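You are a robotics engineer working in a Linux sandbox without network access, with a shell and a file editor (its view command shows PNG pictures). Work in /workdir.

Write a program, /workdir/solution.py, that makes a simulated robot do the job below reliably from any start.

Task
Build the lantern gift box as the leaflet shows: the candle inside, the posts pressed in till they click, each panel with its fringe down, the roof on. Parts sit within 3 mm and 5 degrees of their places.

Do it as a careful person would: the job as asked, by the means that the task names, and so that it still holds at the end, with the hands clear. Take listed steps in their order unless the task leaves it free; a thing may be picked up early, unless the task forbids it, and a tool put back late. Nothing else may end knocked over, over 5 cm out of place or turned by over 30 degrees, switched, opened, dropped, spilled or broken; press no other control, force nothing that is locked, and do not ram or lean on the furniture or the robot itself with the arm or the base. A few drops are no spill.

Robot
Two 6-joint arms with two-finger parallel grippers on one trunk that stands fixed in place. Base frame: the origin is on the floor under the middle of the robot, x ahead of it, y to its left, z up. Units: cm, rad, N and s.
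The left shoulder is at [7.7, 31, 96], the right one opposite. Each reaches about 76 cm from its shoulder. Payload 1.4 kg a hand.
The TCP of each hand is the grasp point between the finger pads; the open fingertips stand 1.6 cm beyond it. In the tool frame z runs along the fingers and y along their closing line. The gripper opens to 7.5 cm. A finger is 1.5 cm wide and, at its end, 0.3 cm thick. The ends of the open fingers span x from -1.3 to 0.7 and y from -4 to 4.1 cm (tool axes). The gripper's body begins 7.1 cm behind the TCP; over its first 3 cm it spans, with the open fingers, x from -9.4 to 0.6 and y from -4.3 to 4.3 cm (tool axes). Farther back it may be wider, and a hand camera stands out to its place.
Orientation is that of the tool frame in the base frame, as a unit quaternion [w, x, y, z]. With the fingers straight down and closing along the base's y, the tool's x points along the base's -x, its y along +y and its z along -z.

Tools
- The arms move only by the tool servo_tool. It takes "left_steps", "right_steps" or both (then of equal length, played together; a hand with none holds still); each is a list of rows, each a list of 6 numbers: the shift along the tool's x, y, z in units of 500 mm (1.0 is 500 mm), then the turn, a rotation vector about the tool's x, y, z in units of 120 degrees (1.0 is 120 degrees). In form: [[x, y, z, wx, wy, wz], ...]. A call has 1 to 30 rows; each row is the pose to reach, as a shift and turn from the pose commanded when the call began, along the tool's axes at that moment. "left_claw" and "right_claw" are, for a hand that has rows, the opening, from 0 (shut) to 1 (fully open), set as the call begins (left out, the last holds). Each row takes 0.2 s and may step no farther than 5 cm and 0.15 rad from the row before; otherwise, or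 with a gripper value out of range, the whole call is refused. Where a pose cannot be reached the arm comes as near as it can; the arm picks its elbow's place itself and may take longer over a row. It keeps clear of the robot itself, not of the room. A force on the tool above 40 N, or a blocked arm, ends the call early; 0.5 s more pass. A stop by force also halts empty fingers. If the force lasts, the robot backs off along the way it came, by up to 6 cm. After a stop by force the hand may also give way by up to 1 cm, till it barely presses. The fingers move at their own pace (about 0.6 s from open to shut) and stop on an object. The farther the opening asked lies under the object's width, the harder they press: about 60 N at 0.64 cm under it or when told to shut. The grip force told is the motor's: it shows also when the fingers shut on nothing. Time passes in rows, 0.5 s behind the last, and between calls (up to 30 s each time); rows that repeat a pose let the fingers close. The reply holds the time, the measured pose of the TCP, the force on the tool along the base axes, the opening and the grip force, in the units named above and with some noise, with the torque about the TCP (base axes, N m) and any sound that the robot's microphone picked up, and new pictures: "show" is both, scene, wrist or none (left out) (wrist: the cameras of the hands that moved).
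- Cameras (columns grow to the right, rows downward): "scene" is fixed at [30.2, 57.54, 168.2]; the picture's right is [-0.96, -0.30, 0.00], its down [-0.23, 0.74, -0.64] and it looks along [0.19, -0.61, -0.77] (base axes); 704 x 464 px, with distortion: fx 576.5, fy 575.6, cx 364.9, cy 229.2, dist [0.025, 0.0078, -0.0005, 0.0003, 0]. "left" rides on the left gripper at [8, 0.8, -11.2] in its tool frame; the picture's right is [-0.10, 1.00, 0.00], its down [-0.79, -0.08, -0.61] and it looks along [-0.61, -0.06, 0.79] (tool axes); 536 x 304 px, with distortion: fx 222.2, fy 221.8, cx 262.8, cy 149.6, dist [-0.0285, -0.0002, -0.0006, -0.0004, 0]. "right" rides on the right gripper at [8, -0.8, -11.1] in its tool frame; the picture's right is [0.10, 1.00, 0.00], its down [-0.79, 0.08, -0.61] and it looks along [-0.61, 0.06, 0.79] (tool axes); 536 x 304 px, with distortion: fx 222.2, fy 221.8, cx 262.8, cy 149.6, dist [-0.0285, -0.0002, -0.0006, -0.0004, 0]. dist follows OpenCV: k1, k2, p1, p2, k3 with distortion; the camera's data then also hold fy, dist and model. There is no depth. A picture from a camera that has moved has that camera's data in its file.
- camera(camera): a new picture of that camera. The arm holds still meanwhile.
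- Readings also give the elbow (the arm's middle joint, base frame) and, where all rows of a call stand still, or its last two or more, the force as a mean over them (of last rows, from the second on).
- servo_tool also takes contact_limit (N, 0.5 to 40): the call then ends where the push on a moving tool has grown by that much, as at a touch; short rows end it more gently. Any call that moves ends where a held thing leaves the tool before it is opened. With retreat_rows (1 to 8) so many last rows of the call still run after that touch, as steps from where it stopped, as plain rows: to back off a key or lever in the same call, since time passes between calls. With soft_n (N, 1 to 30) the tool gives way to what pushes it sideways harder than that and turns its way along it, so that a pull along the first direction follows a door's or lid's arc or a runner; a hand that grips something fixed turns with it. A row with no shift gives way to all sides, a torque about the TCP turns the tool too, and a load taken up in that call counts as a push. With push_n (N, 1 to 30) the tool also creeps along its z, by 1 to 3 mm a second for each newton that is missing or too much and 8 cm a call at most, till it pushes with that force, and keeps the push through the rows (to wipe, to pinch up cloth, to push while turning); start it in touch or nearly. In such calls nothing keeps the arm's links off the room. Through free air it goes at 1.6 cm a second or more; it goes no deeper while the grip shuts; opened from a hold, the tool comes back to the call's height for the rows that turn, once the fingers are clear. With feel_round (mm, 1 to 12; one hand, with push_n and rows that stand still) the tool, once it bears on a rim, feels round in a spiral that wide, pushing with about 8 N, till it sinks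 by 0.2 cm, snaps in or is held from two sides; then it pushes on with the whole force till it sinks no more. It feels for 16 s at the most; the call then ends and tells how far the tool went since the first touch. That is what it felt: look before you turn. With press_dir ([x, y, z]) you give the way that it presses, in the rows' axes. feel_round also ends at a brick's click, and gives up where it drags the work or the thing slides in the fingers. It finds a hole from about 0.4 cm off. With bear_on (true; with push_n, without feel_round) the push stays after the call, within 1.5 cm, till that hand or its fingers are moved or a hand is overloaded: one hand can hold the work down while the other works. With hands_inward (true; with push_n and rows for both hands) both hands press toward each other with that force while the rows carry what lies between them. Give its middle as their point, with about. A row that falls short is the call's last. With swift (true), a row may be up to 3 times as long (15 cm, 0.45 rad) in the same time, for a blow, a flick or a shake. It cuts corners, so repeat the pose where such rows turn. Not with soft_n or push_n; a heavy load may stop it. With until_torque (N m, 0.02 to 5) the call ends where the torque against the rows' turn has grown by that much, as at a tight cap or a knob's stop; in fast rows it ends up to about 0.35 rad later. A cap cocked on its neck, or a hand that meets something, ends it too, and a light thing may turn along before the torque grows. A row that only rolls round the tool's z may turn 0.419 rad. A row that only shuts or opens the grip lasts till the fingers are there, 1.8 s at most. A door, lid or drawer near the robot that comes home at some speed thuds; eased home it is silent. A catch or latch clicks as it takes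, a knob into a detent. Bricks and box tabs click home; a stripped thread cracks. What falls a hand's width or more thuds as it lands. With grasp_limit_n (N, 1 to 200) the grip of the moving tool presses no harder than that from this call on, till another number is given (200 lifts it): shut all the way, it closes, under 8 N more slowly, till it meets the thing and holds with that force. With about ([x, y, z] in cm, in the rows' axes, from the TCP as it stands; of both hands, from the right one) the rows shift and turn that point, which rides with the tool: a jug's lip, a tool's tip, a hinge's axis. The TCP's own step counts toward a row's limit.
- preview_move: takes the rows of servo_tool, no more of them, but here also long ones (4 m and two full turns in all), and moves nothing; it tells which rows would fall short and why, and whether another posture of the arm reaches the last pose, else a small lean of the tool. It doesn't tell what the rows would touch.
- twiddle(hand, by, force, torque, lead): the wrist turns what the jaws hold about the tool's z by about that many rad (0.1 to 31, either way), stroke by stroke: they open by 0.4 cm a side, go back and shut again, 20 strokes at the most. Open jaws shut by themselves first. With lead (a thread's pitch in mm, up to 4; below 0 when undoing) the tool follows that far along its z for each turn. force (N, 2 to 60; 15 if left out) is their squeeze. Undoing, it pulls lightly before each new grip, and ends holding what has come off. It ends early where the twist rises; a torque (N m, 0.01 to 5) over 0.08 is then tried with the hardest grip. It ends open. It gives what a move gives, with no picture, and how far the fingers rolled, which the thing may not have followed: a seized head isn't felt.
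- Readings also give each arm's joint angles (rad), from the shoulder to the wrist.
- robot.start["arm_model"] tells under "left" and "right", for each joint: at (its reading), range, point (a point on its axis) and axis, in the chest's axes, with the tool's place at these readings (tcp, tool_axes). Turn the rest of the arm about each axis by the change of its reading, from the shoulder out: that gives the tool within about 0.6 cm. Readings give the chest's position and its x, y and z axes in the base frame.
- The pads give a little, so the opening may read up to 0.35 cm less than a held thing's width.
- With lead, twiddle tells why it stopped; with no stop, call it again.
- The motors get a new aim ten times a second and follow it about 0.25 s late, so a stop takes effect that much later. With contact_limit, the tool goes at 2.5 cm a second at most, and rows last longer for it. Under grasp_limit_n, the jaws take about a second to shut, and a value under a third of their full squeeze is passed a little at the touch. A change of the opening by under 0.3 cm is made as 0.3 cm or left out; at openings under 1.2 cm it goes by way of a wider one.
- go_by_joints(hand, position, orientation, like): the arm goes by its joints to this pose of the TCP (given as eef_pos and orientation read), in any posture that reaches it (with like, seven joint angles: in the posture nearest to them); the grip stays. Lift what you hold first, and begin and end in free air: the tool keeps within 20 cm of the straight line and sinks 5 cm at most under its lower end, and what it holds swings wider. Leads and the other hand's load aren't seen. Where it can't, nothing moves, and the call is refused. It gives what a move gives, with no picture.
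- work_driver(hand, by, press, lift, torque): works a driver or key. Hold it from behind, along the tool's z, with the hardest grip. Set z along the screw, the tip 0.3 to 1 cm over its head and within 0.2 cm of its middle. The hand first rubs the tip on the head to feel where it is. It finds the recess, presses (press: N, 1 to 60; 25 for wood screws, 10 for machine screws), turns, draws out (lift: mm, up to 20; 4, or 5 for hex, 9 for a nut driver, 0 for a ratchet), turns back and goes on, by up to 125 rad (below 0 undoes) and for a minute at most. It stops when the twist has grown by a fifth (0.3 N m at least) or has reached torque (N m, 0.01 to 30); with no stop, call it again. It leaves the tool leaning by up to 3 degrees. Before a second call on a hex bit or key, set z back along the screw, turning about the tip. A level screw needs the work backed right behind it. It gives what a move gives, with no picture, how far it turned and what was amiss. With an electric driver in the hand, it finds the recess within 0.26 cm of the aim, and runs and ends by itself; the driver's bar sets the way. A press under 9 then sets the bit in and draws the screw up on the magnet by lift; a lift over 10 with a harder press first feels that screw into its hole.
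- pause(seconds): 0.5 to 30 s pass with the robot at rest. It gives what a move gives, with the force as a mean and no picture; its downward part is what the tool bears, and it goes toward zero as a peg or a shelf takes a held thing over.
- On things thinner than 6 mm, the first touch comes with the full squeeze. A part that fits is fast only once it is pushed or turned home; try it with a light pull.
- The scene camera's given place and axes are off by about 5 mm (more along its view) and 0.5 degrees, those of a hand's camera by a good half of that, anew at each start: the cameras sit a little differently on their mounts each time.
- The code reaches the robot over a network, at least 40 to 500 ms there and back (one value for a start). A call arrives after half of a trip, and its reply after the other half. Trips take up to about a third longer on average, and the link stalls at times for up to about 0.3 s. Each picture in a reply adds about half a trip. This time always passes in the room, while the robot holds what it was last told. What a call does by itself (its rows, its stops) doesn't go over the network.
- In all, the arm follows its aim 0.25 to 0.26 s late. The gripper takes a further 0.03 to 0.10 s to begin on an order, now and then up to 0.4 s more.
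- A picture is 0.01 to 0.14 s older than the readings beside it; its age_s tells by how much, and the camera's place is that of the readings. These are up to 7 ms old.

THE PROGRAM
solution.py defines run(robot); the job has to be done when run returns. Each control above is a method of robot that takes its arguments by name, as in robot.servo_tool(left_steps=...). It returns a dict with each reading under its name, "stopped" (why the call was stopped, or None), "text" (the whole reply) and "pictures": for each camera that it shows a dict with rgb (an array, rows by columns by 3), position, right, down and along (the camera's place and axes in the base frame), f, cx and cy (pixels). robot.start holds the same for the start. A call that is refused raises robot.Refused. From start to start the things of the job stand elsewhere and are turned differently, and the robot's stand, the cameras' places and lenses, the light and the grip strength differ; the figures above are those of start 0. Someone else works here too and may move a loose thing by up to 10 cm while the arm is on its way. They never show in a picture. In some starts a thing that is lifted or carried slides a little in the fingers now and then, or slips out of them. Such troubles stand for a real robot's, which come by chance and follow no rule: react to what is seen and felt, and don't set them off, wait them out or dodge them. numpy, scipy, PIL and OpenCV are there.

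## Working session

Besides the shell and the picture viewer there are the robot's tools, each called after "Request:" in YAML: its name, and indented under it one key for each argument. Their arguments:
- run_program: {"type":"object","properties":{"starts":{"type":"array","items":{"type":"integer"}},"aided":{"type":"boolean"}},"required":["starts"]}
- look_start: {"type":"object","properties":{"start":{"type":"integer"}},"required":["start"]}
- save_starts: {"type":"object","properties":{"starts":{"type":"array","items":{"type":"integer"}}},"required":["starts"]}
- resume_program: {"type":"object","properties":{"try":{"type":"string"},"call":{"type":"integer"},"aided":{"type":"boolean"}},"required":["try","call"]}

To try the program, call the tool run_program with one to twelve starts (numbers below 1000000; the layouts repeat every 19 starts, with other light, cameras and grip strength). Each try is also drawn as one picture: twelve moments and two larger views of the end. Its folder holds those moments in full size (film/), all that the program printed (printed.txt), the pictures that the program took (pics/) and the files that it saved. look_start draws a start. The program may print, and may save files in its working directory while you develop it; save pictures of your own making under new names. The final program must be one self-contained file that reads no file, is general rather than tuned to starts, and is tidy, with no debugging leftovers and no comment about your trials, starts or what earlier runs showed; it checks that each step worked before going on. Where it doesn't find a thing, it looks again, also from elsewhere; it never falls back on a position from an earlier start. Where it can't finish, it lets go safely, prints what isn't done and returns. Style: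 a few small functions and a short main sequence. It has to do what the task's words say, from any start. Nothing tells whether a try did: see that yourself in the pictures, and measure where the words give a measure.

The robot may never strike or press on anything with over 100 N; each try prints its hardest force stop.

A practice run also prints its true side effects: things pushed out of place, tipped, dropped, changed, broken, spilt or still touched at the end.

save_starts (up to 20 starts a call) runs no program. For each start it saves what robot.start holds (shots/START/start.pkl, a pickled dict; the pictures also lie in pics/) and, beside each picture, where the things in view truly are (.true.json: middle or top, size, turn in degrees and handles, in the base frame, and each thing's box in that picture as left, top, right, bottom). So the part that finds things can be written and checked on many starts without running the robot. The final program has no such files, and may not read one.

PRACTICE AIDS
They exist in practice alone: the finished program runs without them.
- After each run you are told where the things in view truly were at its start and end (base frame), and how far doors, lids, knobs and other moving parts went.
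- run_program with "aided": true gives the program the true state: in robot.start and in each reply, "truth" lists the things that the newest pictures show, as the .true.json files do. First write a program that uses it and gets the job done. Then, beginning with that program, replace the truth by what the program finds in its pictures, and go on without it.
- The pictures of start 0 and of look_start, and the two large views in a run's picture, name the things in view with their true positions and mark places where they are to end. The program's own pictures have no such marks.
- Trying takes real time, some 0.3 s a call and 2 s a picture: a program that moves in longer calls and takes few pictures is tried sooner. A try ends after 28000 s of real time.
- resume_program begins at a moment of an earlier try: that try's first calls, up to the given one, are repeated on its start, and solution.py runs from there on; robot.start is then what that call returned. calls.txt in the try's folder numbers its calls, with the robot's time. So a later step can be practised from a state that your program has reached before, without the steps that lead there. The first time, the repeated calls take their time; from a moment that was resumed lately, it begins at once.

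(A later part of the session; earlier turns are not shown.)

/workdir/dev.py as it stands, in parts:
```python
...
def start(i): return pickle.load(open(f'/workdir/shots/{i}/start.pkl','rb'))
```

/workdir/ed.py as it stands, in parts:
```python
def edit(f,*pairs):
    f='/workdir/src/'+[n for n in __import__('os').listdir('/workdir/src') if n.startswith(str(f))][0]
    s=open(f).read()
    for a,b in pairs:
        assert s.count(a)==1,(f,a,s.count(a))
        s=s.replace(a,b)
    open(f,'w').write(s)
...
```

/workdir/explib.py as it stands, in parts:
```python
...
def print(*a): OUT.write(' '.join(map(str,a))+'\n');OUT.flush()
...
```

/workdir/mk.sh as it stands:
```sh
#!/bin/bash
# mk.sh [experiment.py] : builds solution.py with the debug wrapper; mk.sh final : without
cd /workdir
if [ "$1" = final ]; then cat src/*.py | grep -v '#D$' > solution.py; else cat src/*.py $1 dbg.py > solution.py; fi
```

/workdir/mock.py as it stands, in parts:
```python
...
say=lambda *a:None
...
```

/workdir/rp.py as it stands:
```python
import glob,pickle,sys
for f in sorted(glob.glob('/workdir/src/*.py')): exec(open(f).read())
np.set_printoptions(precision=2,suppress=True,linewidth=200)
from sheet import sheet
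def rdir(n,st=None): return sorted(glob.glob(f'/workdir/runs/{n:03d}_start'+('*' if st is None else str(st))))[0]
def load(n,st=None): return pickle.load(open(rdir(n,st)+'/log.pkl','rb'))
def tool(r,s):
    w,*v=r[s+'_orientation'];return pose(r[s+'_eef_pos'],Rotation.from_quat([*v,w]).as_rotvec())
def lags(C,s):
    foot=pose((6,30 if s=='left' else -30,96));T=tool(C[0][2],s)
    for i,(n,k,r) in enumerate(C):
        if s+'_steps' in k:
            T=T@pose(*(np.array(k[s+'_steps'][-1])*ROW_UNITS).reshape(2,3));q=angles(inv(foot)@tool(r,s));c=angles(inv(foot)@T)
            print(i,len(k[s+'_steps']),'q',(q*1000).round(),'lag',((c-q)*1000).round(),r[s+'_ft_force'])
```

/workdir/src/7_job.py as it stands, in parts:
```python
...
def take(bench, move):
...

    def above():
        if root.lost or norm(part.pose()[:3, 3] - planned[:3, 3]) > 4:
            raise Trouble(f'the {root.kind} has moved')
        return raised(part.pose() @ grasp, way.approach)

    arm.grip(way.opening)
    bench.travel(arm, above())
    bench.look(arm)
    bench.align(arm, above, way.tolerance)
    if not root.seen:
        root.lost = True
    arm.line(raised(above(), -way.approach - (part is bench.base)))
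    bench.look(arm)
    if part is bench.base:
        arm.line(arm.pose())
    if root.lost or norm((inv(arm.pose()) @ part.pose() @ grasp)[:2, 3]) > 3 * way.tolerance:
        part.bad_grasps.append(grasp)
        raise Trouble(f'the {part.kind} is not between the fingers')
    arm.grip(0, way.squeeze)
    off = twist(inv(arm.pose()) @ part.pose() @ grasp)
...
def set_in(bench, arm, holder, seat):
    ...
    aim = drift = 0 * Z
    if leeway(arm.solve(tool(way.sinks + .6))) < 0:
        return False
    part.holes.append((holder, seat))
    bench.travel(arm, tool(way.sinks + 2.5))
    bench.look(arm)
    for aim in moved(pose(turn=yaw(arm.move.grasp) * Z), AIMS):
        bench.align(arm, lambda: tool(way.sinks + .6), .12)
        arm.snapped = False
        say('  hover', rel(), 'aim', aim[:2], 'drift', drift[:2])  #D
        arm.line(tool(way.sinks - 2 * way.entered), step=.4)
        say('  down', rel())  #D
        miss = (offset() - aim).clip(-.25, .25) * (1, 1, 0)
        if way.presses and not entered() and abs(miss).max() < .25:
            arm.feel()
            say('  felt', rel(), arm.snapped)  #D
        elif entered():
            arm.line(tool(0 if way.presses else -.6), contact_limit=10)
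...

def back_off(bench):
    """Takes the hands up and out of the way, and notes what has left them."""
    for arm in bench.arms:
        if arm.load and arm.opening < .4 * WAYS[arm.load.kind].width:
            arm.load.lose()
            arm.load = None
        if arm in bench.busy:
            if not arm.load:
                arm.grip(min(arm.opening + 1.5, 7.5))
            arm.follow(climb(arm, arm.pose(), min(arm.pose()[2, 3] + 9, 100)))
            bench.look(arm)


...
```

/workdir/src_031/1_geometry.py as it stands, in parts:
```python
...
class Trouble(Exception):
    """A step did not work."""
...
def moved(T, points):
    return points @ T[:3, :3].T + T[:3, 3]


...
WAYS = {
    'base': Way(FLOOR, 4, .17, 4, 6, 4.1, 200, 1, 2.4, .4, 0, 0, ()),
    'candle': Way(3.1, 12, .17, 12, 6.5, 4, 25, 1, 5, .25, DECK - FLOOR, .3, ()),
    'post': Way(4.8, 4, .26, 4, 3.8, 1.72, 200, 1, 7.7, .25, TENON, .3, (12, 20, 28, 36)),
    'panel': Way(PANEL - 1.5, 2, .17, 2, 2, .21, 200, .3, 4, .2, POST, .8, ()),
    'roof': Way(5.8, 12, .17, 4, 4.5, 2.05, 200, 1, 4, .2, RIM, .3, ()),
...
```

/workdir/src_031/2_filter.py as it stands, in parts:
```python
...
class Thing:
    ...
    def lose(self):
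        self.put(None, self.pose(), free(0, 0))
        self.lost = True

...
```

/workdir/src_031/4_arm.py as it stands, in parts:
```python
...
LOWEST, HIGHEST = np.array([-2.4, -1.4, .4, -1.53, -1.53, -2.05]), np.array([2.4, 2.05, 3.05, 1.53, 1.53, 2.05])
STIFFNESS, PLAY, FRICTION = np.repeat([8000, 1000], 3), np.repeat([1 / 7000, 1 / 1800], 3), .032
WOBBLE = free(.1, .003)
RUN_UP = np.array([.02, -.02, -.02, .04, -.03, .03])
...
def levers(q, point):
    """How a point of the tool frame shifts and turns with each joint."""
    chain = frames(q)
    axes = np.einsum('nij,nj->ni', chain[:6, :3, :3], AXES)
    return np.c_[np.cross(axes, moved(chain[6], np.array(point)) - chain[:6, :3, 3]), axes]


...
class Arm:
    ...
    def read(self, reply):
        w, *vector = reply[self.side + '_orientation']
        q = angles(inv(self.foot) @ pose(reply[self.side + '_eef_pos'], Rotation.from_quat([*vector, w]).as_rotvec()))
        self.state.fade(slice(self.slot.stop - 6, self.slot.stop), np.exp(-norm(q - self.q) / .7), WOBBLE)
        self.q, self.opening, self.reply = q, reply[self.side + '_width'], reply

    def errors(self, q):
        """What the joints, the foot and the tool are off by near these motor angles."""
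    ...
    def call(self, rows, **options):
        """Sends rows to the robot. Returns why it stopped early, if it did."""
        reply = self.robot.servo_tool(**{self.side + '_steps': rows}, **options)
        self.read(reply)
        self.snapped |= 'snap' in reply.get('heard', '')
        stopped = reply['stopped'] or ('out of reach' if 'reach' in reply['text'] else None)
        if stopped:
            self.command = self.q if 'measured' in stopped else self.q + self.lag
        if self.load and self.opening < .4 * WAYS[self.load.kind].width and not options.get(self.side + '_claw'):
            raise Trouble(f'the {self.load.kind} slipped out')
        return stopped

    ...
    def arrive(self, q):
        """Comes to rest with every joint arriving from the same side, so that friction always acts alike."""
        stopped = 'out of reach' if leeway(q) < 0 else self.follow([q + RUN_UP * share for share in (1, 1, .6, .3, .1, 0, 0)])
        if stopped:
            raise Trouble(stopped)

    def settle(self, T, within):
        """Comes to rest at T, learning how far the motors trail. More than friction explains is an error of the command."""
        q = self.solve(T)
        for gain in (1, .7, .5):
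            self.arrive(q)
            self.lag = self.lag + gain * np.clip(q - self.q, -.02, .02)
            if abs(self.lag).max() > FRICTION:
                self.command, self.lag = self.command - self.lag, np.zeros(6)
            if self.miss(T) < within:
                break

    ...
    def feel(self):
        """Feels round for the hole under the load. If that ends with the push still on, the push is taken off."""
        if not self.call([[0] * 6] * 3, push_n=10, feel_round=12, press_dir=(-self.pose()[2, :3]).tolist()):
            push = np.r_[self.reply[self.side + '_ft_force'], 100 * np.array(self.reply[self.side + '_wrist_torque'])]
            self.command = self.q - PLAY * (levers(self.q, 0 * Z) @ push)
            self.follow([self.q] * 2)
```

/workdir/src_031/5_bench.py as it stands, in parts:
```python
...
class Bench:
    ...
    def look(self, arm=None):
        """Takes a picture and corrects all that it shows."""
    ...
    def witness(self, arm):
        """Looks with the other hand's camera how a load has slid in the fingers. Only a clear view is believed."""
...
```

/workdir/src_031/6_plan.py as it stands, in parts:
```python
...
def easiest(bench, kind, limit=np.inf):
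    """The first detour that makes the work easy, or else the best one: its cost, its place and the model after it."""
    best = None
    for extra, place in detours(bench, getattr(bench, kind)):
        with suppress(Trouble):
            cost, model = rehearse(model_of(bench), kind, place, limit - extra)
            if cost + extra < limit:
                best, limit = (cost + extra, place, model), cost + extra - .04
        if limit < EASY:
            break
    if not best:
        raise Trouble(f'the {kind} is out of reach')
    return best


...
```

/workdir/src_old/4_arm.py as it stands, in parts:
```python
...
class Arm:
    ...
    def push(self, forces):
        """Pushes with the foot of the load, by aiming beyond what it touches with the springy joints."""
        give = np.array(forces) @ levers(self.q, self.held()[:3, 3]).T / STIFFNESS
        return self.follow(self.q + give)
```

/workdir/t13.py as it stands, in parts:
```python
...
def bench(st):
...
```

```bash
cd /workdir && cat src/3_vision.py; cat mock.py; cat dbg.py
```

```text
# ---------------------------------------------------------------- seeing

class View:
    """One picture, white-balanced on the table, and what hides things in it."""

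    def __init__(self, picture, camera, blinds):
        self.camera, self.blinds = camera, blinds
        self.focal = np.array([picture['f'], picture.get('fy', picture['f'])])
        self.centre = np.array([picture['cx'], picture['cy']])
        self.lens = np.array(picture.get('dist', np.zeros(5)), float)
        image = picture['rgb'].astype(np.float32) / 255
        r, g, b = cv2.split(cv2.blur(image, (5, 5)))
        table = (b > 1.15 * r) & (b < 2.2 * r) & (g > r) & (b > g) & (b > .25)
        if table.mean() > .02:
            image *= TINT[BLUE] / np.median(image[table], 0)
        self.tones, self.linear, self.soft = tones(image), image ** 2.2, cv2.GaussianBlur(image, (0, 0), 1.2)
        self.image = image  #D
        self.size = np.array(image.shape[1::-1])

    def project(self, points):
        local = moved(inv(self.camera.pose()), points)
        x = local[..., :2] / np.maximum(local[..., 2:], .1)
        r2 = np.minimum((x * x).sum(-1, keepdims=True), 4)
        k1, k2, p1, p2 = self.lens[:4]
        x = x * (1 + k1 * r2 + k2 * r2 * r2 + 2 * (p1 * x[..., 1:] + p2 * x[..., :1])) + r2 * [p2, p1]
        return x * self.focal + self.centre

    def rays(self, pixels):
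        x = cv2.undistortPoints(((pixels - self.centre) / self.focal).reshape(-1, 1, 2), np.eye(3), self.lens)
        rays = np.c_[x[:, 0], np.ones(len(x))] @ self.camera.pose()[:3, :3].T
        return rays / norm(rays, axis=1, keepdims=True)

    def shows(self, pixels):
        return ((pixels > 4) & (pixels < self.size - 5)).all(-1)

    def likeness(self, pixels, colours):
        """From 0 to 1: how like these colours the picture is at these pixels."""
        ratio = np.log((sample(self.soft, pixels) + .06) / (TINT[colours] + .06))
        hue = np.square(np.diff(ratio)).sum(-1) / LATITUDE[colours] ** 2
        return np.exp(-(hue + (ratio.mean(-1) / .6) ** 2) / 2)

    def bare(self, things):
        """The share of these things at which the picture shows the bare table."""
        pixels = self.project(np.vstack([moved(thing.pose(), .75 * solid.outline[:, :3] + .25 * solid.corners.mean(0))
                                         for thing in things for solid in thing.solids]))
        pixels = pixels[self.shows(pixels)]
        return (self.likeness(pixels, BLUE) > .4).mean() if len(pixels) else 0


def tones(colours):
    """Colours on a scale on which shade counts for less than hue."""
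    logs = np.log(colours + .3)
    return logs - .4 * logs.mean(-1, keepdims=True)


def sample(image, pixels):
    grid = pixels.reshape(len(pixels), -1, 2).astype(np.float32)
    colours = cv2.remap(image, grid, None, cv2.INTER_LINEAR, borderMode=cv2.BORDER_REPLICATE)
    return colours.reshape(pixels.shape[:-1] + image.shape[2:])


def cast(eye, rays, bodies):
    """Distance and colour of what each ray meets first."""
    depth, colour = np.full(len(rays), 1e3), np.full(len(rays), BLUE)
    for solids, T in bodies:
        origin, local = moved(inv(T), eye), rays @ T[:3, :3]
        for solid in solids:
            middle = solid.corners.mean(0)
            beside = norm(middle - origin) ** 2 - (local @ (middle - origin)) ** 2
            near = np.flatnonzero(beside < np.square(solid.corners - middle).sum(1).max())
            slope = solid.planes[:, :3] @ local[near].T + 1e-12
            reach = -(solid.planes @ np.r_[origin, 1])[:, None] / slope
            entries = np.where(slope < 0, reach, -1e3)
            entry, leave = entries.max(0), np.where(slope > 0, reach, 1e3).min(0)
            hit = (entry > 0) & (entry < leave) & (entry < depth[near])
            depth[near[hit]], colour[near[hit]] = entry[hit], solid.colours[entries.argmax(0)[hit]]
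    return depth, colour


class Edges:
    """The points of a thing's outline that should show a change of colour in a view."""

    def __init__(self, view, thing, bodies):
        self.view, self.thing = view, thing
        T, eye = thing.pose(), view.camera.pose()[:3, 3]
        points = moved(T, thing.outline[:, :3])
        pixels = view.project(points)
        along = view.project(points + .01 * thing.outline[:, 3:] @ T[:3, :3].T) - pixels
        normal = along[:, ::-1] * (1, -1) / (norm(along, axis=1, keepdims=True) + 1e-12)
        index = np.flatnonzero(view.shows(pixels))
        sides, self.sure = np.zeros((0, 4), int), np.zeros(0, bool)
        if len(index):
            rays = view.rays(pixels[index, None] + normal[index, None] * np.c_[[-1.8, -.15, .15, 1.8]])
            depth, sides = (a.reshape(-1, 4) for a in cast(eye, rays, bodies))
            flip = depth[:, 2] < depth[:, 1]
            sides[flip], normal[index[flip]] = sides[flip, ::-1], -normal[index[flip]]
            inner, front, behind, outer = sides.T
            good = ((inner == front) & (behind == outer) & (front != behind) & (front != HAND)
                    & ((behind != HAND) | (front == IVORY)) & (depth[:, 1:3].min(1) > norm(points[index] - eye, axis=1) - .4))
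            ground = eye + rays[::4] * (eye[2] - TABLE) / np.maximum(-rays[::4, 2:], 1e-3)
            self.sure = ((behind != BLUE) | ((ground[:, 0] < 76) & (abs(ground[:, 1]) < 62)))[good]
            index, sides = index[good], sides[good]
        step = tones(TINT[sides[:, 2]]) - tones(TINT[sides[:, 1]])
        self.index, self.normal, self.colour = index, normal[index], sides[:, 1]
        self.step = step / norm(step, axis=1, keepdims=True)

    def locate(self):
        """The points' pixels, and how these move with the errors in the filter."""
        points = moved(self.thing.pose(), self.thing.outline[self.index, :3])
        pixels, *nudged = self.view.project(points + np.vstack([0 * X, X, Y, Z])[:, None] * 1e-3)
        slope = np.stack([(other - pixels) * 1e3 for other in nudged], 2)
        by_twist = np.concatenate([slope, np.cross(points[:, None], slope)], 2)
        return pixels, by_twist @ (self.thing.jacobian() - self.view.camera.jacobian())

    def measure(self, pixels, reach):
        """How far off the nearest fitting edge in the picture lies, and how clear it is."""
        def profile(image, offsets):
            line = pixels[:, None] + self.normal[:, None] * offsets[..., None]
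            return sum(sample(image, line + k * self.normal[:, None, ::-1] * (1, -1)) for k in (-1, 0, 1)) / 3

        offsets = np.arange(-reach - 1.5, reach + 1.6, .5)
        colours = profile(self.view.tones, offsets)
        change = colours[:, 4:] - colours[:, :-4]
        rise = np.maximum((change * self.step[:, None]).sum(2), 0) ** 2 / (norm(change, axis=2) + 1e-6)
        like = self.view.likeness(pixels[:, None] + self.normal[:, None] * offsets[:, None], self.colour[:, None])
        rise = np.maximum(rise, .25 * (like[:, :-4] - like[:, 4:]))
        peaks = rise[:, 1:-1] * (rise[:, 1:-1] >= rise[:, :-2]) * (rise[:, 1:-1] > rise[:, 2:])
        best = (np.sqrt(peaks) * np.exp(-(offsets[3:-3] / reach) ** 2)).argmax(1)
        off, clear = offsets[3:-3][best], np.clip((peaks[np.arange(len(best)), best] - .035) / .09, 0, 1)
        offsets = np.arange(-3.5, 3.6, .5)
        around = offsets - np.c_[[-.5, 0, .5]]
        for _ in range(2):
            change = around * np.exp(-around ** 2 / 1.3) @ profile(self.view.linear, off[:, None] + offsets)
            left, middle, right = (change * change[:, 1:2]).sum(2).T
            off = off + np.clip((right - left) / 4 / np.maximum(2 * middle - left - right, 1e-9), -.6, .6)
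        return off, clear


def best_guess(state, edges):
    """Tries many errors that the filter allows and returns the one that lays the edges best."""
    pixels, J = (np.concatenate(parts) for parts in zip(*[e.locate() for e in edges]))
    normal, step = np.vstack([e.normal for e in edges]), np.vstack([e.step for e in edges])
    some = np.linspace(0, len(pixels) - 1, 160).astype(int)
    pixels, J, normal, step = pixels[some], J[some], normal[some], step[some]
    across = np.einsum('ni,nik->nk', normal, J)
    variance, modes = np.linalg.eigh(across @ state.P @ across.T)
    wide = variance > len(some)
    if not wide.any():
        return 0
    basis = state.P @ across.T @ modes[:, wide] / np.sqrt(variance[wide])
    size = np.sqrt(variance[wide] / len(some))
    random, soft = np.random.default_rng(0), tones(edges[0].view.soft)
    tries = random.normal(size=(int(min(3000, 100 * size.prod())), len(size))) * 1.4
    for _ in range(3):
        at = pixels + (J @ basis @ tries.T).transpose(2, 0, 1)
        rise = ((sample(soft, at + 1.5 * normal) - sample(soft, at - 1.5 * normal)) * step).sum(2)
        best = tries[np.argsort(.002 * np.square(tries).sum(1) - rise.clip(-.1, .15).mean(1))[:10]]
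        tries = np.vstack([best, best.repeat(25, 0) + random.normal(size=(250, len(size))) * 1.5 / size])
    return basis @ best[0]


def fit(view, group, things):
    """Moves the filter so that the group's edges lie on the picture's. Returns which of their points do."""
    state = group[0].state
    start = state.x.copy()

    def visible():
        bodies = view.blinds + [(thing.solids, thing.pose()) for thing in things]
        return [e for e in (Edges(view, thing, bodies) for thing in group) if len(e.index)]

    edges = visible()
    if sum(len(e.index) for e in edges) < 15:
        return []
    state.x += best_guess(state, edges)
    for reach in (4, 3, 2, 2):
        edges = visible() or edges if reach > 2 else edges
        weight, pull, hits = np.zeros_like(state.P), 0, []
        for e in edges:
            pixels, J = e.locate()
            off, clear = e.measure(pixels, reach)
            J = np.einsum('ni,nik->nk', e.normal, J)
            weighted = J.T * clear / (1 + (off / (.25 * reach)) ** 2)
            weight, pull = weight + weighted @ J, pull + weighted @ off
            hits.append(((abs(off) < 1) & (clear > .3))[e.sure])
        after = np.linalg.solve(np.eye(len(start)) + state.P @ weight, state.P)
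        state.x = start + after @ (pull + weight @ (state.x - start))
    state.P = (after + after.T) / 2
    for e, hit in zip(edges, hits):
        e.thing.match = hit.mean() if len(hit) >= 10 else None
    hits = np.concatenate(hits)
    return hits


def agreement(view, bodies, T, shifts):
    """How well the picture's colours agree with these bodies standing on the table at T, for each shift."""
    corners = np.vstack([moved(local, solid.corners) for solids, local in bodies for solid in solids])
    cloud = np.random.default_rng(0).uniform(corners.min(0) - (2, 2, 0), corners.max(0) + (2, 2, 0), (400, 3))
    eye = view.camera.pose()[:3, 3]
    rays = moved(T, cloud) - eye
    rays /= norm(rays, axis=1, keepdims=True)
    depth, colours = cast(eye, rays, [(solids, T @ local) for solids, local in bodies])
    depth = np.minimum(depth, (eye[2] - TABLE) / np.maximum(-rays[:, 2], .01))
    pixels = view.project(eye + rays * depth[:, None] + shifts[:, None])
    like = np.where(view.shows(pixels), view.likeness(pixels, colours), .2)
    weights = (colours != BLUE) / np.sqrt(np.bincount(colours)[colours])
    return like @ weights / (weights.sum() + 1e-9) * (.5 + like[:, colours == BLUE].mean(1) / 2)


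def search(view, bodies, cells, heading, period, taken):
    """The poses near a heading, away from the taken places, at which these bodies look most like the picture."""
    def best(places, angles, steps):
        shifts, found = grid(steps, steps), []
        for place in places:
            poses = [pose(place, (heading - period / 2) * Z) @ turn for turn in turns(angles, period)]
            vacant = (norm((place + shifts)[:, None] - np.reshape(taken, (-1, 3)), axis=2) > 7).all(1)
            scores = np.array([agreement(view, bodies, T, shifts) for T in poses]) * vacant
            k, shift = np.unravel_index(scores.argmax(), scores.shape)
            found.append((scores.max(), pose(shifts[shift]) @ poses[k]))
        return sorted(found, key=lambda hit: -hit[0])

    coarse = best(cells[view.shows(view.project(cells))], 2, np.arange(-6, 6, 1.5))
    return best([T[:3, 3] for _, T in coarse[:4]], int(period / .2), np.arange(-2.1, 2.2, .7))
# mock.py layout [event ...] : flow test of solution.py on an ideal kinematic world. events: drop:KIND:NTH:CALLS_AFTER  move:KIND:CALL:dx:dy
import sys,os,json,glob,pickle,runpy,copy
exec(open('/workdir/rp.py').read().replace('from sheet import sheet',''))
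say=lambda *a:None
st=int(sys.argv[1]);EV=[a.split(':') for a in sys.argv[2:]]
NAMES = dict(base='lantern base', stand='lantern post', rack='lantern panel', roof='lantern roof', candle='battery candle')
class Robot:
    class Refused(Exception):pass
    def __init__(s):
        s.start=pickle.load(open(f'/workdir/shots/{st%19}/start.pkl','rb'));s.w=w=Bench(s);s.n=0;s.count={};s.since=0
        T=sum([json.load(open(f))['things'] for f in glob.glob(f'/workdir/shots/{st%19}/pics/*.true.json')],[])
        for root in w.loose:
            L={tuple(t['centre']):t for t in T if t['name']==NAMES[root.kind]};H=[t for t in T if t['name']=={'stand':'post stand','rack':'panel rack'}.get(root.kind)]
            if not L: root.put(None,pose((61.4,47.9,74)),free(0,0));continue
            c=H[0]['centre'] if H else np.mean(list(L),0);root.put(None,pose((c[0],c[1],74),Z*np.radians(list(L.values())[0]['yaw'])),free(0,0))
        s.cmd={a.side:a.pose() for a in w.arms};s.r={k:v for k,v in s.start.items() if k!='pictures'}
    def picture(s,name):
        p=dict(s.start['pictures'][name]);cam=s.w.camera if name=='scene' else [a for a in s.w.arms if a.side==name][0].camera
        v=View(p,cam,[]);h,wd=p['rgb'].shape[:2];px=np.stack(np.meshgrid(np.arange(wd),np.arange(h)),-1).reshape(-1,2).astype(float)
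        key='_rays'+name;T=cam.pose()
        if not hasattr(s,key): setattr(s,key,v.rays(px)@T[:3,:3])
        _,c=cast(T[:3,3],getattr(s,key)@T[:3,:3].T,[(t.solids,t.pose()) for t in s.w.all]+[(hand_solids(a.opening,0),a.pose()) for a in s.w.arms])
        p.update(rgb=(cv2.GaussianBlur(TINT[c].reshape(h,wd,3),(0,0),.7)*255).astype(np.uint8),position=T[:3,3],right=T[:3,0],down=T[:3,1],along=T[:3,2]);return p
    def camera(s,camera): s.n+=1;return dict(stopped=None,text='',pictures={camera:s.picture(camera)})
    def seat(s,part,T):
        k={'post':'stand','panel':'rack'}.get(part.kind,part.kind)
        for S in SEATS.get(k,[]):
            if norm((s.w.base.pose()@S-T)[:2,3])<.6: return s.w.base,S
        for holder,S in s.homes:
            if holder.parts[0].kind==part.kind and norm((holder.pose()@S-T)[:2,3])<.6: return holder,S
        return None,pose((*T[:2,3],74+1.25*(part.kind=='post')),yaw(T)*Z)
    def release(s,a):
        part=a.load;h,S=s.seat(part,part.pose());part.put(h,S,free(0,0));a.load=None
    def servo_tool(s,show=None,**k):
        s.n+=1;w=s.w;a=[a for a in w.arms if a.side+'_steps' in k][0];rows=np.array(k[a.side+'_steps'],float)*ROW_UNITS;r=dict(s.r,stopped=None,text='',clock=s.n)
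        if not hasattr(s,'homes'): s.homes=[(p.parent,p.local) for p in w.posts+w.panels]
        d=np.diff(np.vstack([np.zeros(6),rows]),axis=0);assert len(rows)<=30 and norm(d[:,:3],axis=1).max()<5 and norm(d[:,3:],axis=1).max()<.16,'row too long'
        claw=k.get(a.side+'_claw')
        if claw is not None:
            assert 0<=claw<=1
            if a.load and claw: s.release(a)
            a.opening=claw*7.5
            if not claw:
                for t in w.all:
                    if t.kind in WAYS and (norm(moved(t.pose(),WAYS[t.kind].grip*Z)-a.pose()[:3,3])<(1.5 if t.kind!='base' else 5.5)) and not a.load and (t.kind!='base' or a.pose()[2,3]<78.5):
                        s.holder=t.parent if t.parent is not w.base else None;t.put(a,inv(a.pose())@t.pose(),free(0,0));a.load=t;a.opening=WAYS[t.kind].width;s.z0=t.pose()[2,3]
                        s.count[t.kind]=s.count.get(t.kind,0)+1;s.since=s.n
        c0=s.cmd[a.side]
        for row in rows:
            s.cmd[a.side]=T=c0@pose(row[:3],row[3:]);before=a.load and a.load.pose();a.q=a.solve(T)
            if a.load:
                P=a.load.pose()
                if s.holder and P[2,3]<s.z0+.5 and norm((P-before)[:2,3])>.15: s.holder.local=pose((P-before)[:3,3]*(1,1,0))@s.holder.local
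                if P[2,3]>s.z0+2: s.holder=None
                h,S=s.seat(a.load,P);S=h.pose()@S if h else S
                if 'feel_round' in k: a.q=a.solve(raised(T,S[2,3]-P[2,3]));s.cmd[a.side]=a.pose();r['heard']='snap';r['stopped']='it sank; the commanded pose is now the measured one'
                elif P[2,3]<S[2,3]:
                    a.q=a.solve(raised(T,S[2,3]-P[2,3]))
                    if a.load.kind=='post' and P[2,3]<S[2,3]-.5: r['heard']='snap'
        for e in EV:
            if e[0]=='drop' and a.load and a.load.kind==e[1] and s.count[e[1]]==int(e[2]) and s.n==s.since+int(e[3]):
                s.release(a);a.opening=0;r['stopped']='the held thing left the tool; the commanded pose is now the measured one';s.cmd[a.side]=a.pose()
            if e[0]=='move' and s.n==int(e[2]): t=getattr(w,e[1]);t.local=pose((float(e[3]),float(e[4]),0))@t.local
        T=a.pose();q=Rotation.from_matrix(T[:3,:3]).as_quat();new={a.side+'_eef_pos':T[:3,3],a.side+'_orientation':[q[3],*q[:3]],a.side+'_width':a.opening};s.r.update(new);r.update(new)
        if show: r['pictures']={a.side:s.picture(a.side)}
        return r
d=f'/tmp/mock{st}';os.makedirs(d,exist_ok=True);os.system(f'rm -f {d}/*');os.chdir(d)
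R=Robot();runpy.run_path('/workdir/solution.py')['run'](R)
print(st,EV,'installed',len(R.w.contents(R.w.base)),'calls',R.n)
if os.path.exists('out.txt'): os.system("grep -E 'PLAN|TROUBLE' out.txt | awk '/^PLAN/{printf \"%s %s %s%s %s|\",$2,$4,substr($5,1,1),$8,$9} /^TRO/{printf \"%s|\",$0}'; echo")


# ================= development only
import pickle, time, traceback
np.set_printoptions(precision=2, suppress=True, linewidth=200)
OUT = open('out.txt', 'w'); CALLS = []
def say(*a): OUT.write(' '.join(f'{x:.2f}' if isinstance(x, float) else str(x) for x in a) + '\n'); OUT.flush()
NAMES = dict(base='lantern base', stand='lantern post', rack='lantern panel', roof='lantern roof', candle='battery candle')
class Spy:
    def __init__(s, robot):
        s.r, s.start, s.Refused, s.truth = robot, robot.start, robot.Refused, {}; CALLS.append(('start', {}, robot.start)); s.note(robot.start)
    def note(s, r):
        T = r.get('truth') or []
        if isinstance(T, dict): T = T.get('things', [])
        for n in set(t['name'] for t in T): s.truth[n] = [t for t in T if t['name'] == n]
    def __getattr__(s, name):
        def call(**k):
            r = getattr(s.r, name)(**k); CALLS.append((name, k, r)); s.note(r)
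            extra = {a: b for a, b in r.items() if not (a in ('stopped', 'text', 'clock', 'truth', 'pictures') or a.startswith(('left', 'right', 'chest')))}
            extra.pop('taken', 0); extra.pop('stops so far', 0)
            if r['stopped'] or extra: say('   !', len(CALLS) - 1, r['stopped'], extra)
            return r
        return call
def overlay(v, things, fx=1.5):
    im = cv2.resize(np.clip(v.image[..., ::-1] * 255, 0, 255).astype(np.uint8), None, fx=fx, fy=fx, interpolation=cv2.INTER_CUBIC)
    bodies = v.blinds + [(t.solids, t.pose()) for t in things]
    for t in things:
        e = Edges(v, t, bodies)
        if not len(e.index): continue
        u, _ = e.locate(); off, cl = e.measure(u, 2)
        for a, ok in zip(u, (abs(off) < 1) & (cl > .3)): cv2.circle(im, tuple((((a + .5) * fx - .5) * 16).astype(int)), 11, (0, 255, 0) if ok else (255, 0, 255), -1, cv2.LINE_AA, 4)
    return im
SHOTS = []; SNAPS = {}
def nodes(b): return b.arms + [b.camera] + [a.camera for a in b.arms] + b.all
def freeze(b):
    N = nodes(b); ix = lambda t: None if t is None else N.index(t)
    return dict(x=b.state.x, P=b.state.P, busy=[ix(a) for a in b.busy], more=[(t.drawn, [(ix(h), l) for h, l in t.holes]) for t in N[2:]], moves=[a.move and (ix(a.move.part), a.move.grasp, a.move.seat, a.move.action.__name__) for a in b.arms], things=[(ix(t.parent), t.local, t.lost) for t in N[2:]], arms=[(a.q, a.command, a.lag, a.opening, ix(a.load)) for a in b.arms])
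def restore(b, d):
    N = nodes(b); get = lambda i: None if i is None else N[i]
    b.state.x, b.state.P, b.busy = d['x'], d['P'], {get(i) for i in d['busy']}
    for t, (p, l, lost) in zip(N[2:], d['things']): t.parent, t.local, t.lost = get(p), l, lost
    for a, (q, c, l, o, i) in zip(b.arms, d['arms']): a.q, a.command, a.lag, a.opening, a.load = q, c, l, o, get(i)
    for t, (drawn, holes) in zip(N[2:], d.get('more', [])): t.drawn, t.holes = drawn, [(get(h), l) for h, l in holes] or t.holes
    for a, m in zip(b.arms, d.get('moves', [])): a.move = m and Plan(0, a, get(m[0]), m[1], m[2], globals()[m[3]])
def thaw(robot, folder, n):
    C, _, S = pickle.load(open(f'/workdir/runs/{folder}/log.pkl', 'rb')); now = robot.start
    robot.start = C[0][2]; b = Bench(robot); robot.start = now; restore(b, pickle.loads(S[n]))
    return b
_look = Bench.look
def look(self, arm=None, *a, **k):
    v = _look(self, arm, *a, **k); n = len(CALLS) - 1
    cv2.imwrite(f'o{n:03d}.jpg', overlay(v, self.things()))
    SHOTS.append((n, v.camera.pose(), v.blinds and [(e.opening, e.pose()) for e in self.arms], [(t.kind, t.pose(), self.things().index(t.root()), isinstance(t.parent, Arm)) for t in self.things()]))
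    SNAPS[n] = pickle.dumps(freeze(self))
    say('  look', n, arm.side[0] if arm else 's', ' '.join(t.kind[:2] + ('LOST' if t.lost else f'{t.seen:.2f}') for t in self.all if t.root() is t and (t.seen is not None or t.lost)),
        *[w for a in self.arms if a.load for w in ['held', twist(a.held() @ inv(a.load.local)) * [1, 1, 1, 57, 57, 57]]])
    return v
Bench.look = look
_settle = Arm.settle
def settle(self, T, *a, **k):
    n = len(CALLS); s = _settle(self, T, *a, **k); say('  settle', len(CALLS) - 1, 'x%d' % (len(CALLS) - n), self.miss(T)); return s
Arm.settle = settle
def tell_plan(p): say('PLAN', len(CALLS) - 1, 't%d' % CALLS[-1][2].get('clock', 0), p.part.kind, p.arm.side, p.cost, 'lean %d' % round(np.degrees(np.arccos(-p.grasp[2, 2]))), p.action.__name__, p.part.pose()[:2, 3], p.seat[:2, 3])
def place_by_truth(b):
    for t in b.loose:
        L = b.robot.truth.get(NAMES[t.kind])
        if L: c = np.mean([a['centre'] for a in L], 0); t.put(None, pose([c[0], c[1], 74], Z * np.radians(L[0]['yaw'])), flat(.5, .03))
def tell(b, *kinds):
    for k in kinds:
        say('   true', k, [(t['centre'], t['yaw'], t['tilt']) for t in b.robot.truth.get(NAMES.get(k, 'lantern ' + k), [])])
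_run = run
def run(robot):
    try: _run(Spy(robot))
    except Exception: say(traceback.format_exc()); raise
    finally:
        say('calls', len(CALLS), 'clock', CALLS[-1][2].get('clock'), 'cpu', time.process_time())
        pickle.dump((CALLS, SHOTS, SNAPS), open('log.pkl', 'wb'))
```

```bash
cd /workdir && cat ed.py && cat > /tmp/p.py <<'EOF'
import sys; sys.path.insert(0,'/workdir')
from ed import *
edit(4,
("""        if self.load and self.opening < .4 * WAYS[self.load.kind].width and not options.get(self.side + '_claw'):
            raise Trouble(f'the {self.load.kind} slipped out')
""","""        if self.load and ('left the tool' in (stopped or '') or self.opening < .4 * WAYS[self.load.kind].width):
            part, self.load = self.load, None
            part.lose()
            raise Trouble(f'the {part.kind} slipped out')
"""),
("""        self.q, self.opening, self.reply = q, reply[self.side + '_width'], reply
""","""        self.q, self.opening, self.reply = q, reply[self.side + '_width'], reply
        self.push = np.r_[reply[self.side + '_ft_force'], 100 * np.array(reply[self.side + '_wrist_torque'])]
"""),
("""            self.arrive(q)
            self.lag =""","""            self.arrive(q)
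            if self.push[2] > TOUCH:
                break
            self.lag ="""),
("""STIFFNESS, PLAY, FRICTION = np.repeat([8000, 1000], 3), np.repeat([1 / 7000, 1 / 1800], 3), .032
""","""STIFFNESS, PLAY, FRICTION, TOUCH = np.repeat([8000, 1000], 3), np.repeat([1 / 7000, 1 / 1800], 3), .032, 3.5
"""),
("""            push = np.r_[self.reply[self.side + '_ft_force'], 100 * np.array(self.reply[self.side + '_wrist_torque'])]
            self.command = self.q - PLAY * (levers(self.q, 0 * Z) @ push)
""","""            self.command = self.q - PLAY * (levers(self.q, 0 * Z) @ self.push)
"""),
('''"""Comes to rest at T, learning how far the motors trail. More than friction explains is an error of the command."""''',
 '''"""Comes to rest at T, learning how far the motors trail in free air. Beyond friction, the command is at fault."""'''),
)
edit(7,
("""    bench.look(arm)
    for aim in moved(""","""    bench.look(arm)
    if holder is bench.base and (part.seen or 0) < .75:
        bench.witness(arm)
    arm.snapped = False
    for aim in moved("""),
("""        arm.snapped = False
        say('  hover'""","""        say('  hover'"""),
('''    """Takes the hands up and out of the way, and notes what has left them."""
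    for arm in bench.arms:
        if arm.load and arm.opening < .4 * WAYS[arm.load.kind].width:
            arm.load.lose()
            arm.load = None
        if arm in bench.busy:
''','''    """Takes the hands up and out of the way."""
    for arm in bench.arms:
        if arm in bench.busy:
'''),
("""            back_off(bench)
            if not""","""            with suppress(Trouble):
                back_off(bench)
            if not"""),
)
EOF
python3 /tmp/p.py; grep -n "s.r=" mock.py | head -2; python3 - <<'EOF'
import pickle
s=pickle.load(open('/workdir/shots/4/start.pkl','rb'))
print([k for k in s if 'force' in k or 'torque' in k])
EOF
cat t17.py | head -30
```

```text
def edit(f,*pairs):
    f='/workdir/src/'+[n for n in __import__('os').listdir('/workdir/src') if n.startswith(str(f))][0]
    s=open(f).read()
    for a,b in pairs:
        assert s.count(a)==1,(f,a,s.count(a))
        s=s.replace(a,b)
    open(f,'w').write(s)
def swap(f,first,nxt,new):
    f='/workdir/src/'+[n for n in __import__('os').listdir('/workdir/src') if n.startswith(str(f))][0]
    s=open(f).read();a=s.index(first);b=s.index(nxt,a+1) if nxt else len(s)
    open(f,'w').write(s[:a]+new+s[b:])
16:        s.cmd={a.side:a.pose() for a in w.arms};s.r={k:v for k,v in s.start.items() if k!='pictures'}
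['left_ft_force', 'left_wrist_torque', 'left_grip_force', 'right_ft_force', 'right_wrist_torque', 'right_grip_force']
import glob,re,sys
for d in sorted(glob.glob('runs/0[23]*_start*')):
    if d[5:8] not in sys.argv[1:]: continue
    arm=None;seq=[];out=[]
    for l in open(d+'/out.txt'):
        if l.startswith('PLAN'): w=l.split();arm=w[4][0];kind=w[3]
        m=re.match(r'  look (\d+) ([lr]) .*held',l)
        if m and m[2]!=arm:
            s=re.findall(kind[:2]+r'(\d\.\d\d)',l); seq.append(s[-1] if s else '-')
        elif l.startswith('  settle') and seq: out.append(kind[:2]+':'+','.join(seq));seq=[]
    if out: print(d[5:],' '.join(out)[:220])
```

```bash
cd /workdir && cat > t23.py <<'EOF'
import glob,re,sys,collections,numpy as np
S=collections.defaultdict(list)
for d in sorted(glob.glob('runs/0[23]*_start*')):
    if d[5:8] not in sys.argv[1:]: continue
    L=open(d+'/out.txt').read().split('\n');n=-9
    for l in L:
        if l.startswith('PLAN'): w=l.split();arm=w[4][0];kind=w[3];n=0;inst='install' in l
        m=re.match(r'  look (\d+) ([lr]) .*held',l)
        if m and m[2]==arm:
            n+=1
            if n==2 and inst:
                s=re.findall(kind[:2]+r'(\d\.\d\d)',l); S[kind].append(float(s[-1]) if s else 0)
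for k,v in S.items(): v=np.array(v);print(k,len(v),np.percentile(v,[0,5,25,50]).round(2),(v<.75).mean().round(2),(v==0).sum())
EOF
python3 t23.py 030 031 032; ./mk.sh; (python3 mock.py 4 > /tmp/m1.txt 2>&1 &  python3 mock.py 5 drop:base:1:3 > /tmp/m2.txt 2>&1; wait); tail -n 5 /tmp/m1.txt /tmp/m2.txt
```

```text
candle 35 [0.75 0.77 0.82 0.87] 0.0 0
post 139 [0.   0.7  0.84 0.92] 0.1 1
panel 131 [0.51 0.72 0.8  0.88] 0.07 0
roof 32 [0.79 0.81 0.84 0.88] 0.0 0
==> /tmp/m1.txt <==
16 base l15 carry|35 candle l5 install|55 post r15 install|79 post r15 install|100 post r20 install|121 post r25 install|142 panel l10 install|165 panel l10 install|185 panel l15 install|205 panel l15 install|225 roof r10 install|
The lantern is built.
4 [] installed 10 calls 250

==> /tmp/m2.txt <==
17 base l25 carry|TROUBLE the base slipped out|34 base l10 carry|51 candle l35 carry|68 candle l10 install|88 post l15 install|109 post l15 install|130 post l15 install|151 post l15 install|172 panel l10 install|194 panel l10 install|215 panel l10 install|236 panel l15 install|257 roof r10 install|
Trouble: the base slipped out.
The lantern is built.
5 [['drop', 'base', '1', '3']] installed 10 calls 283
```

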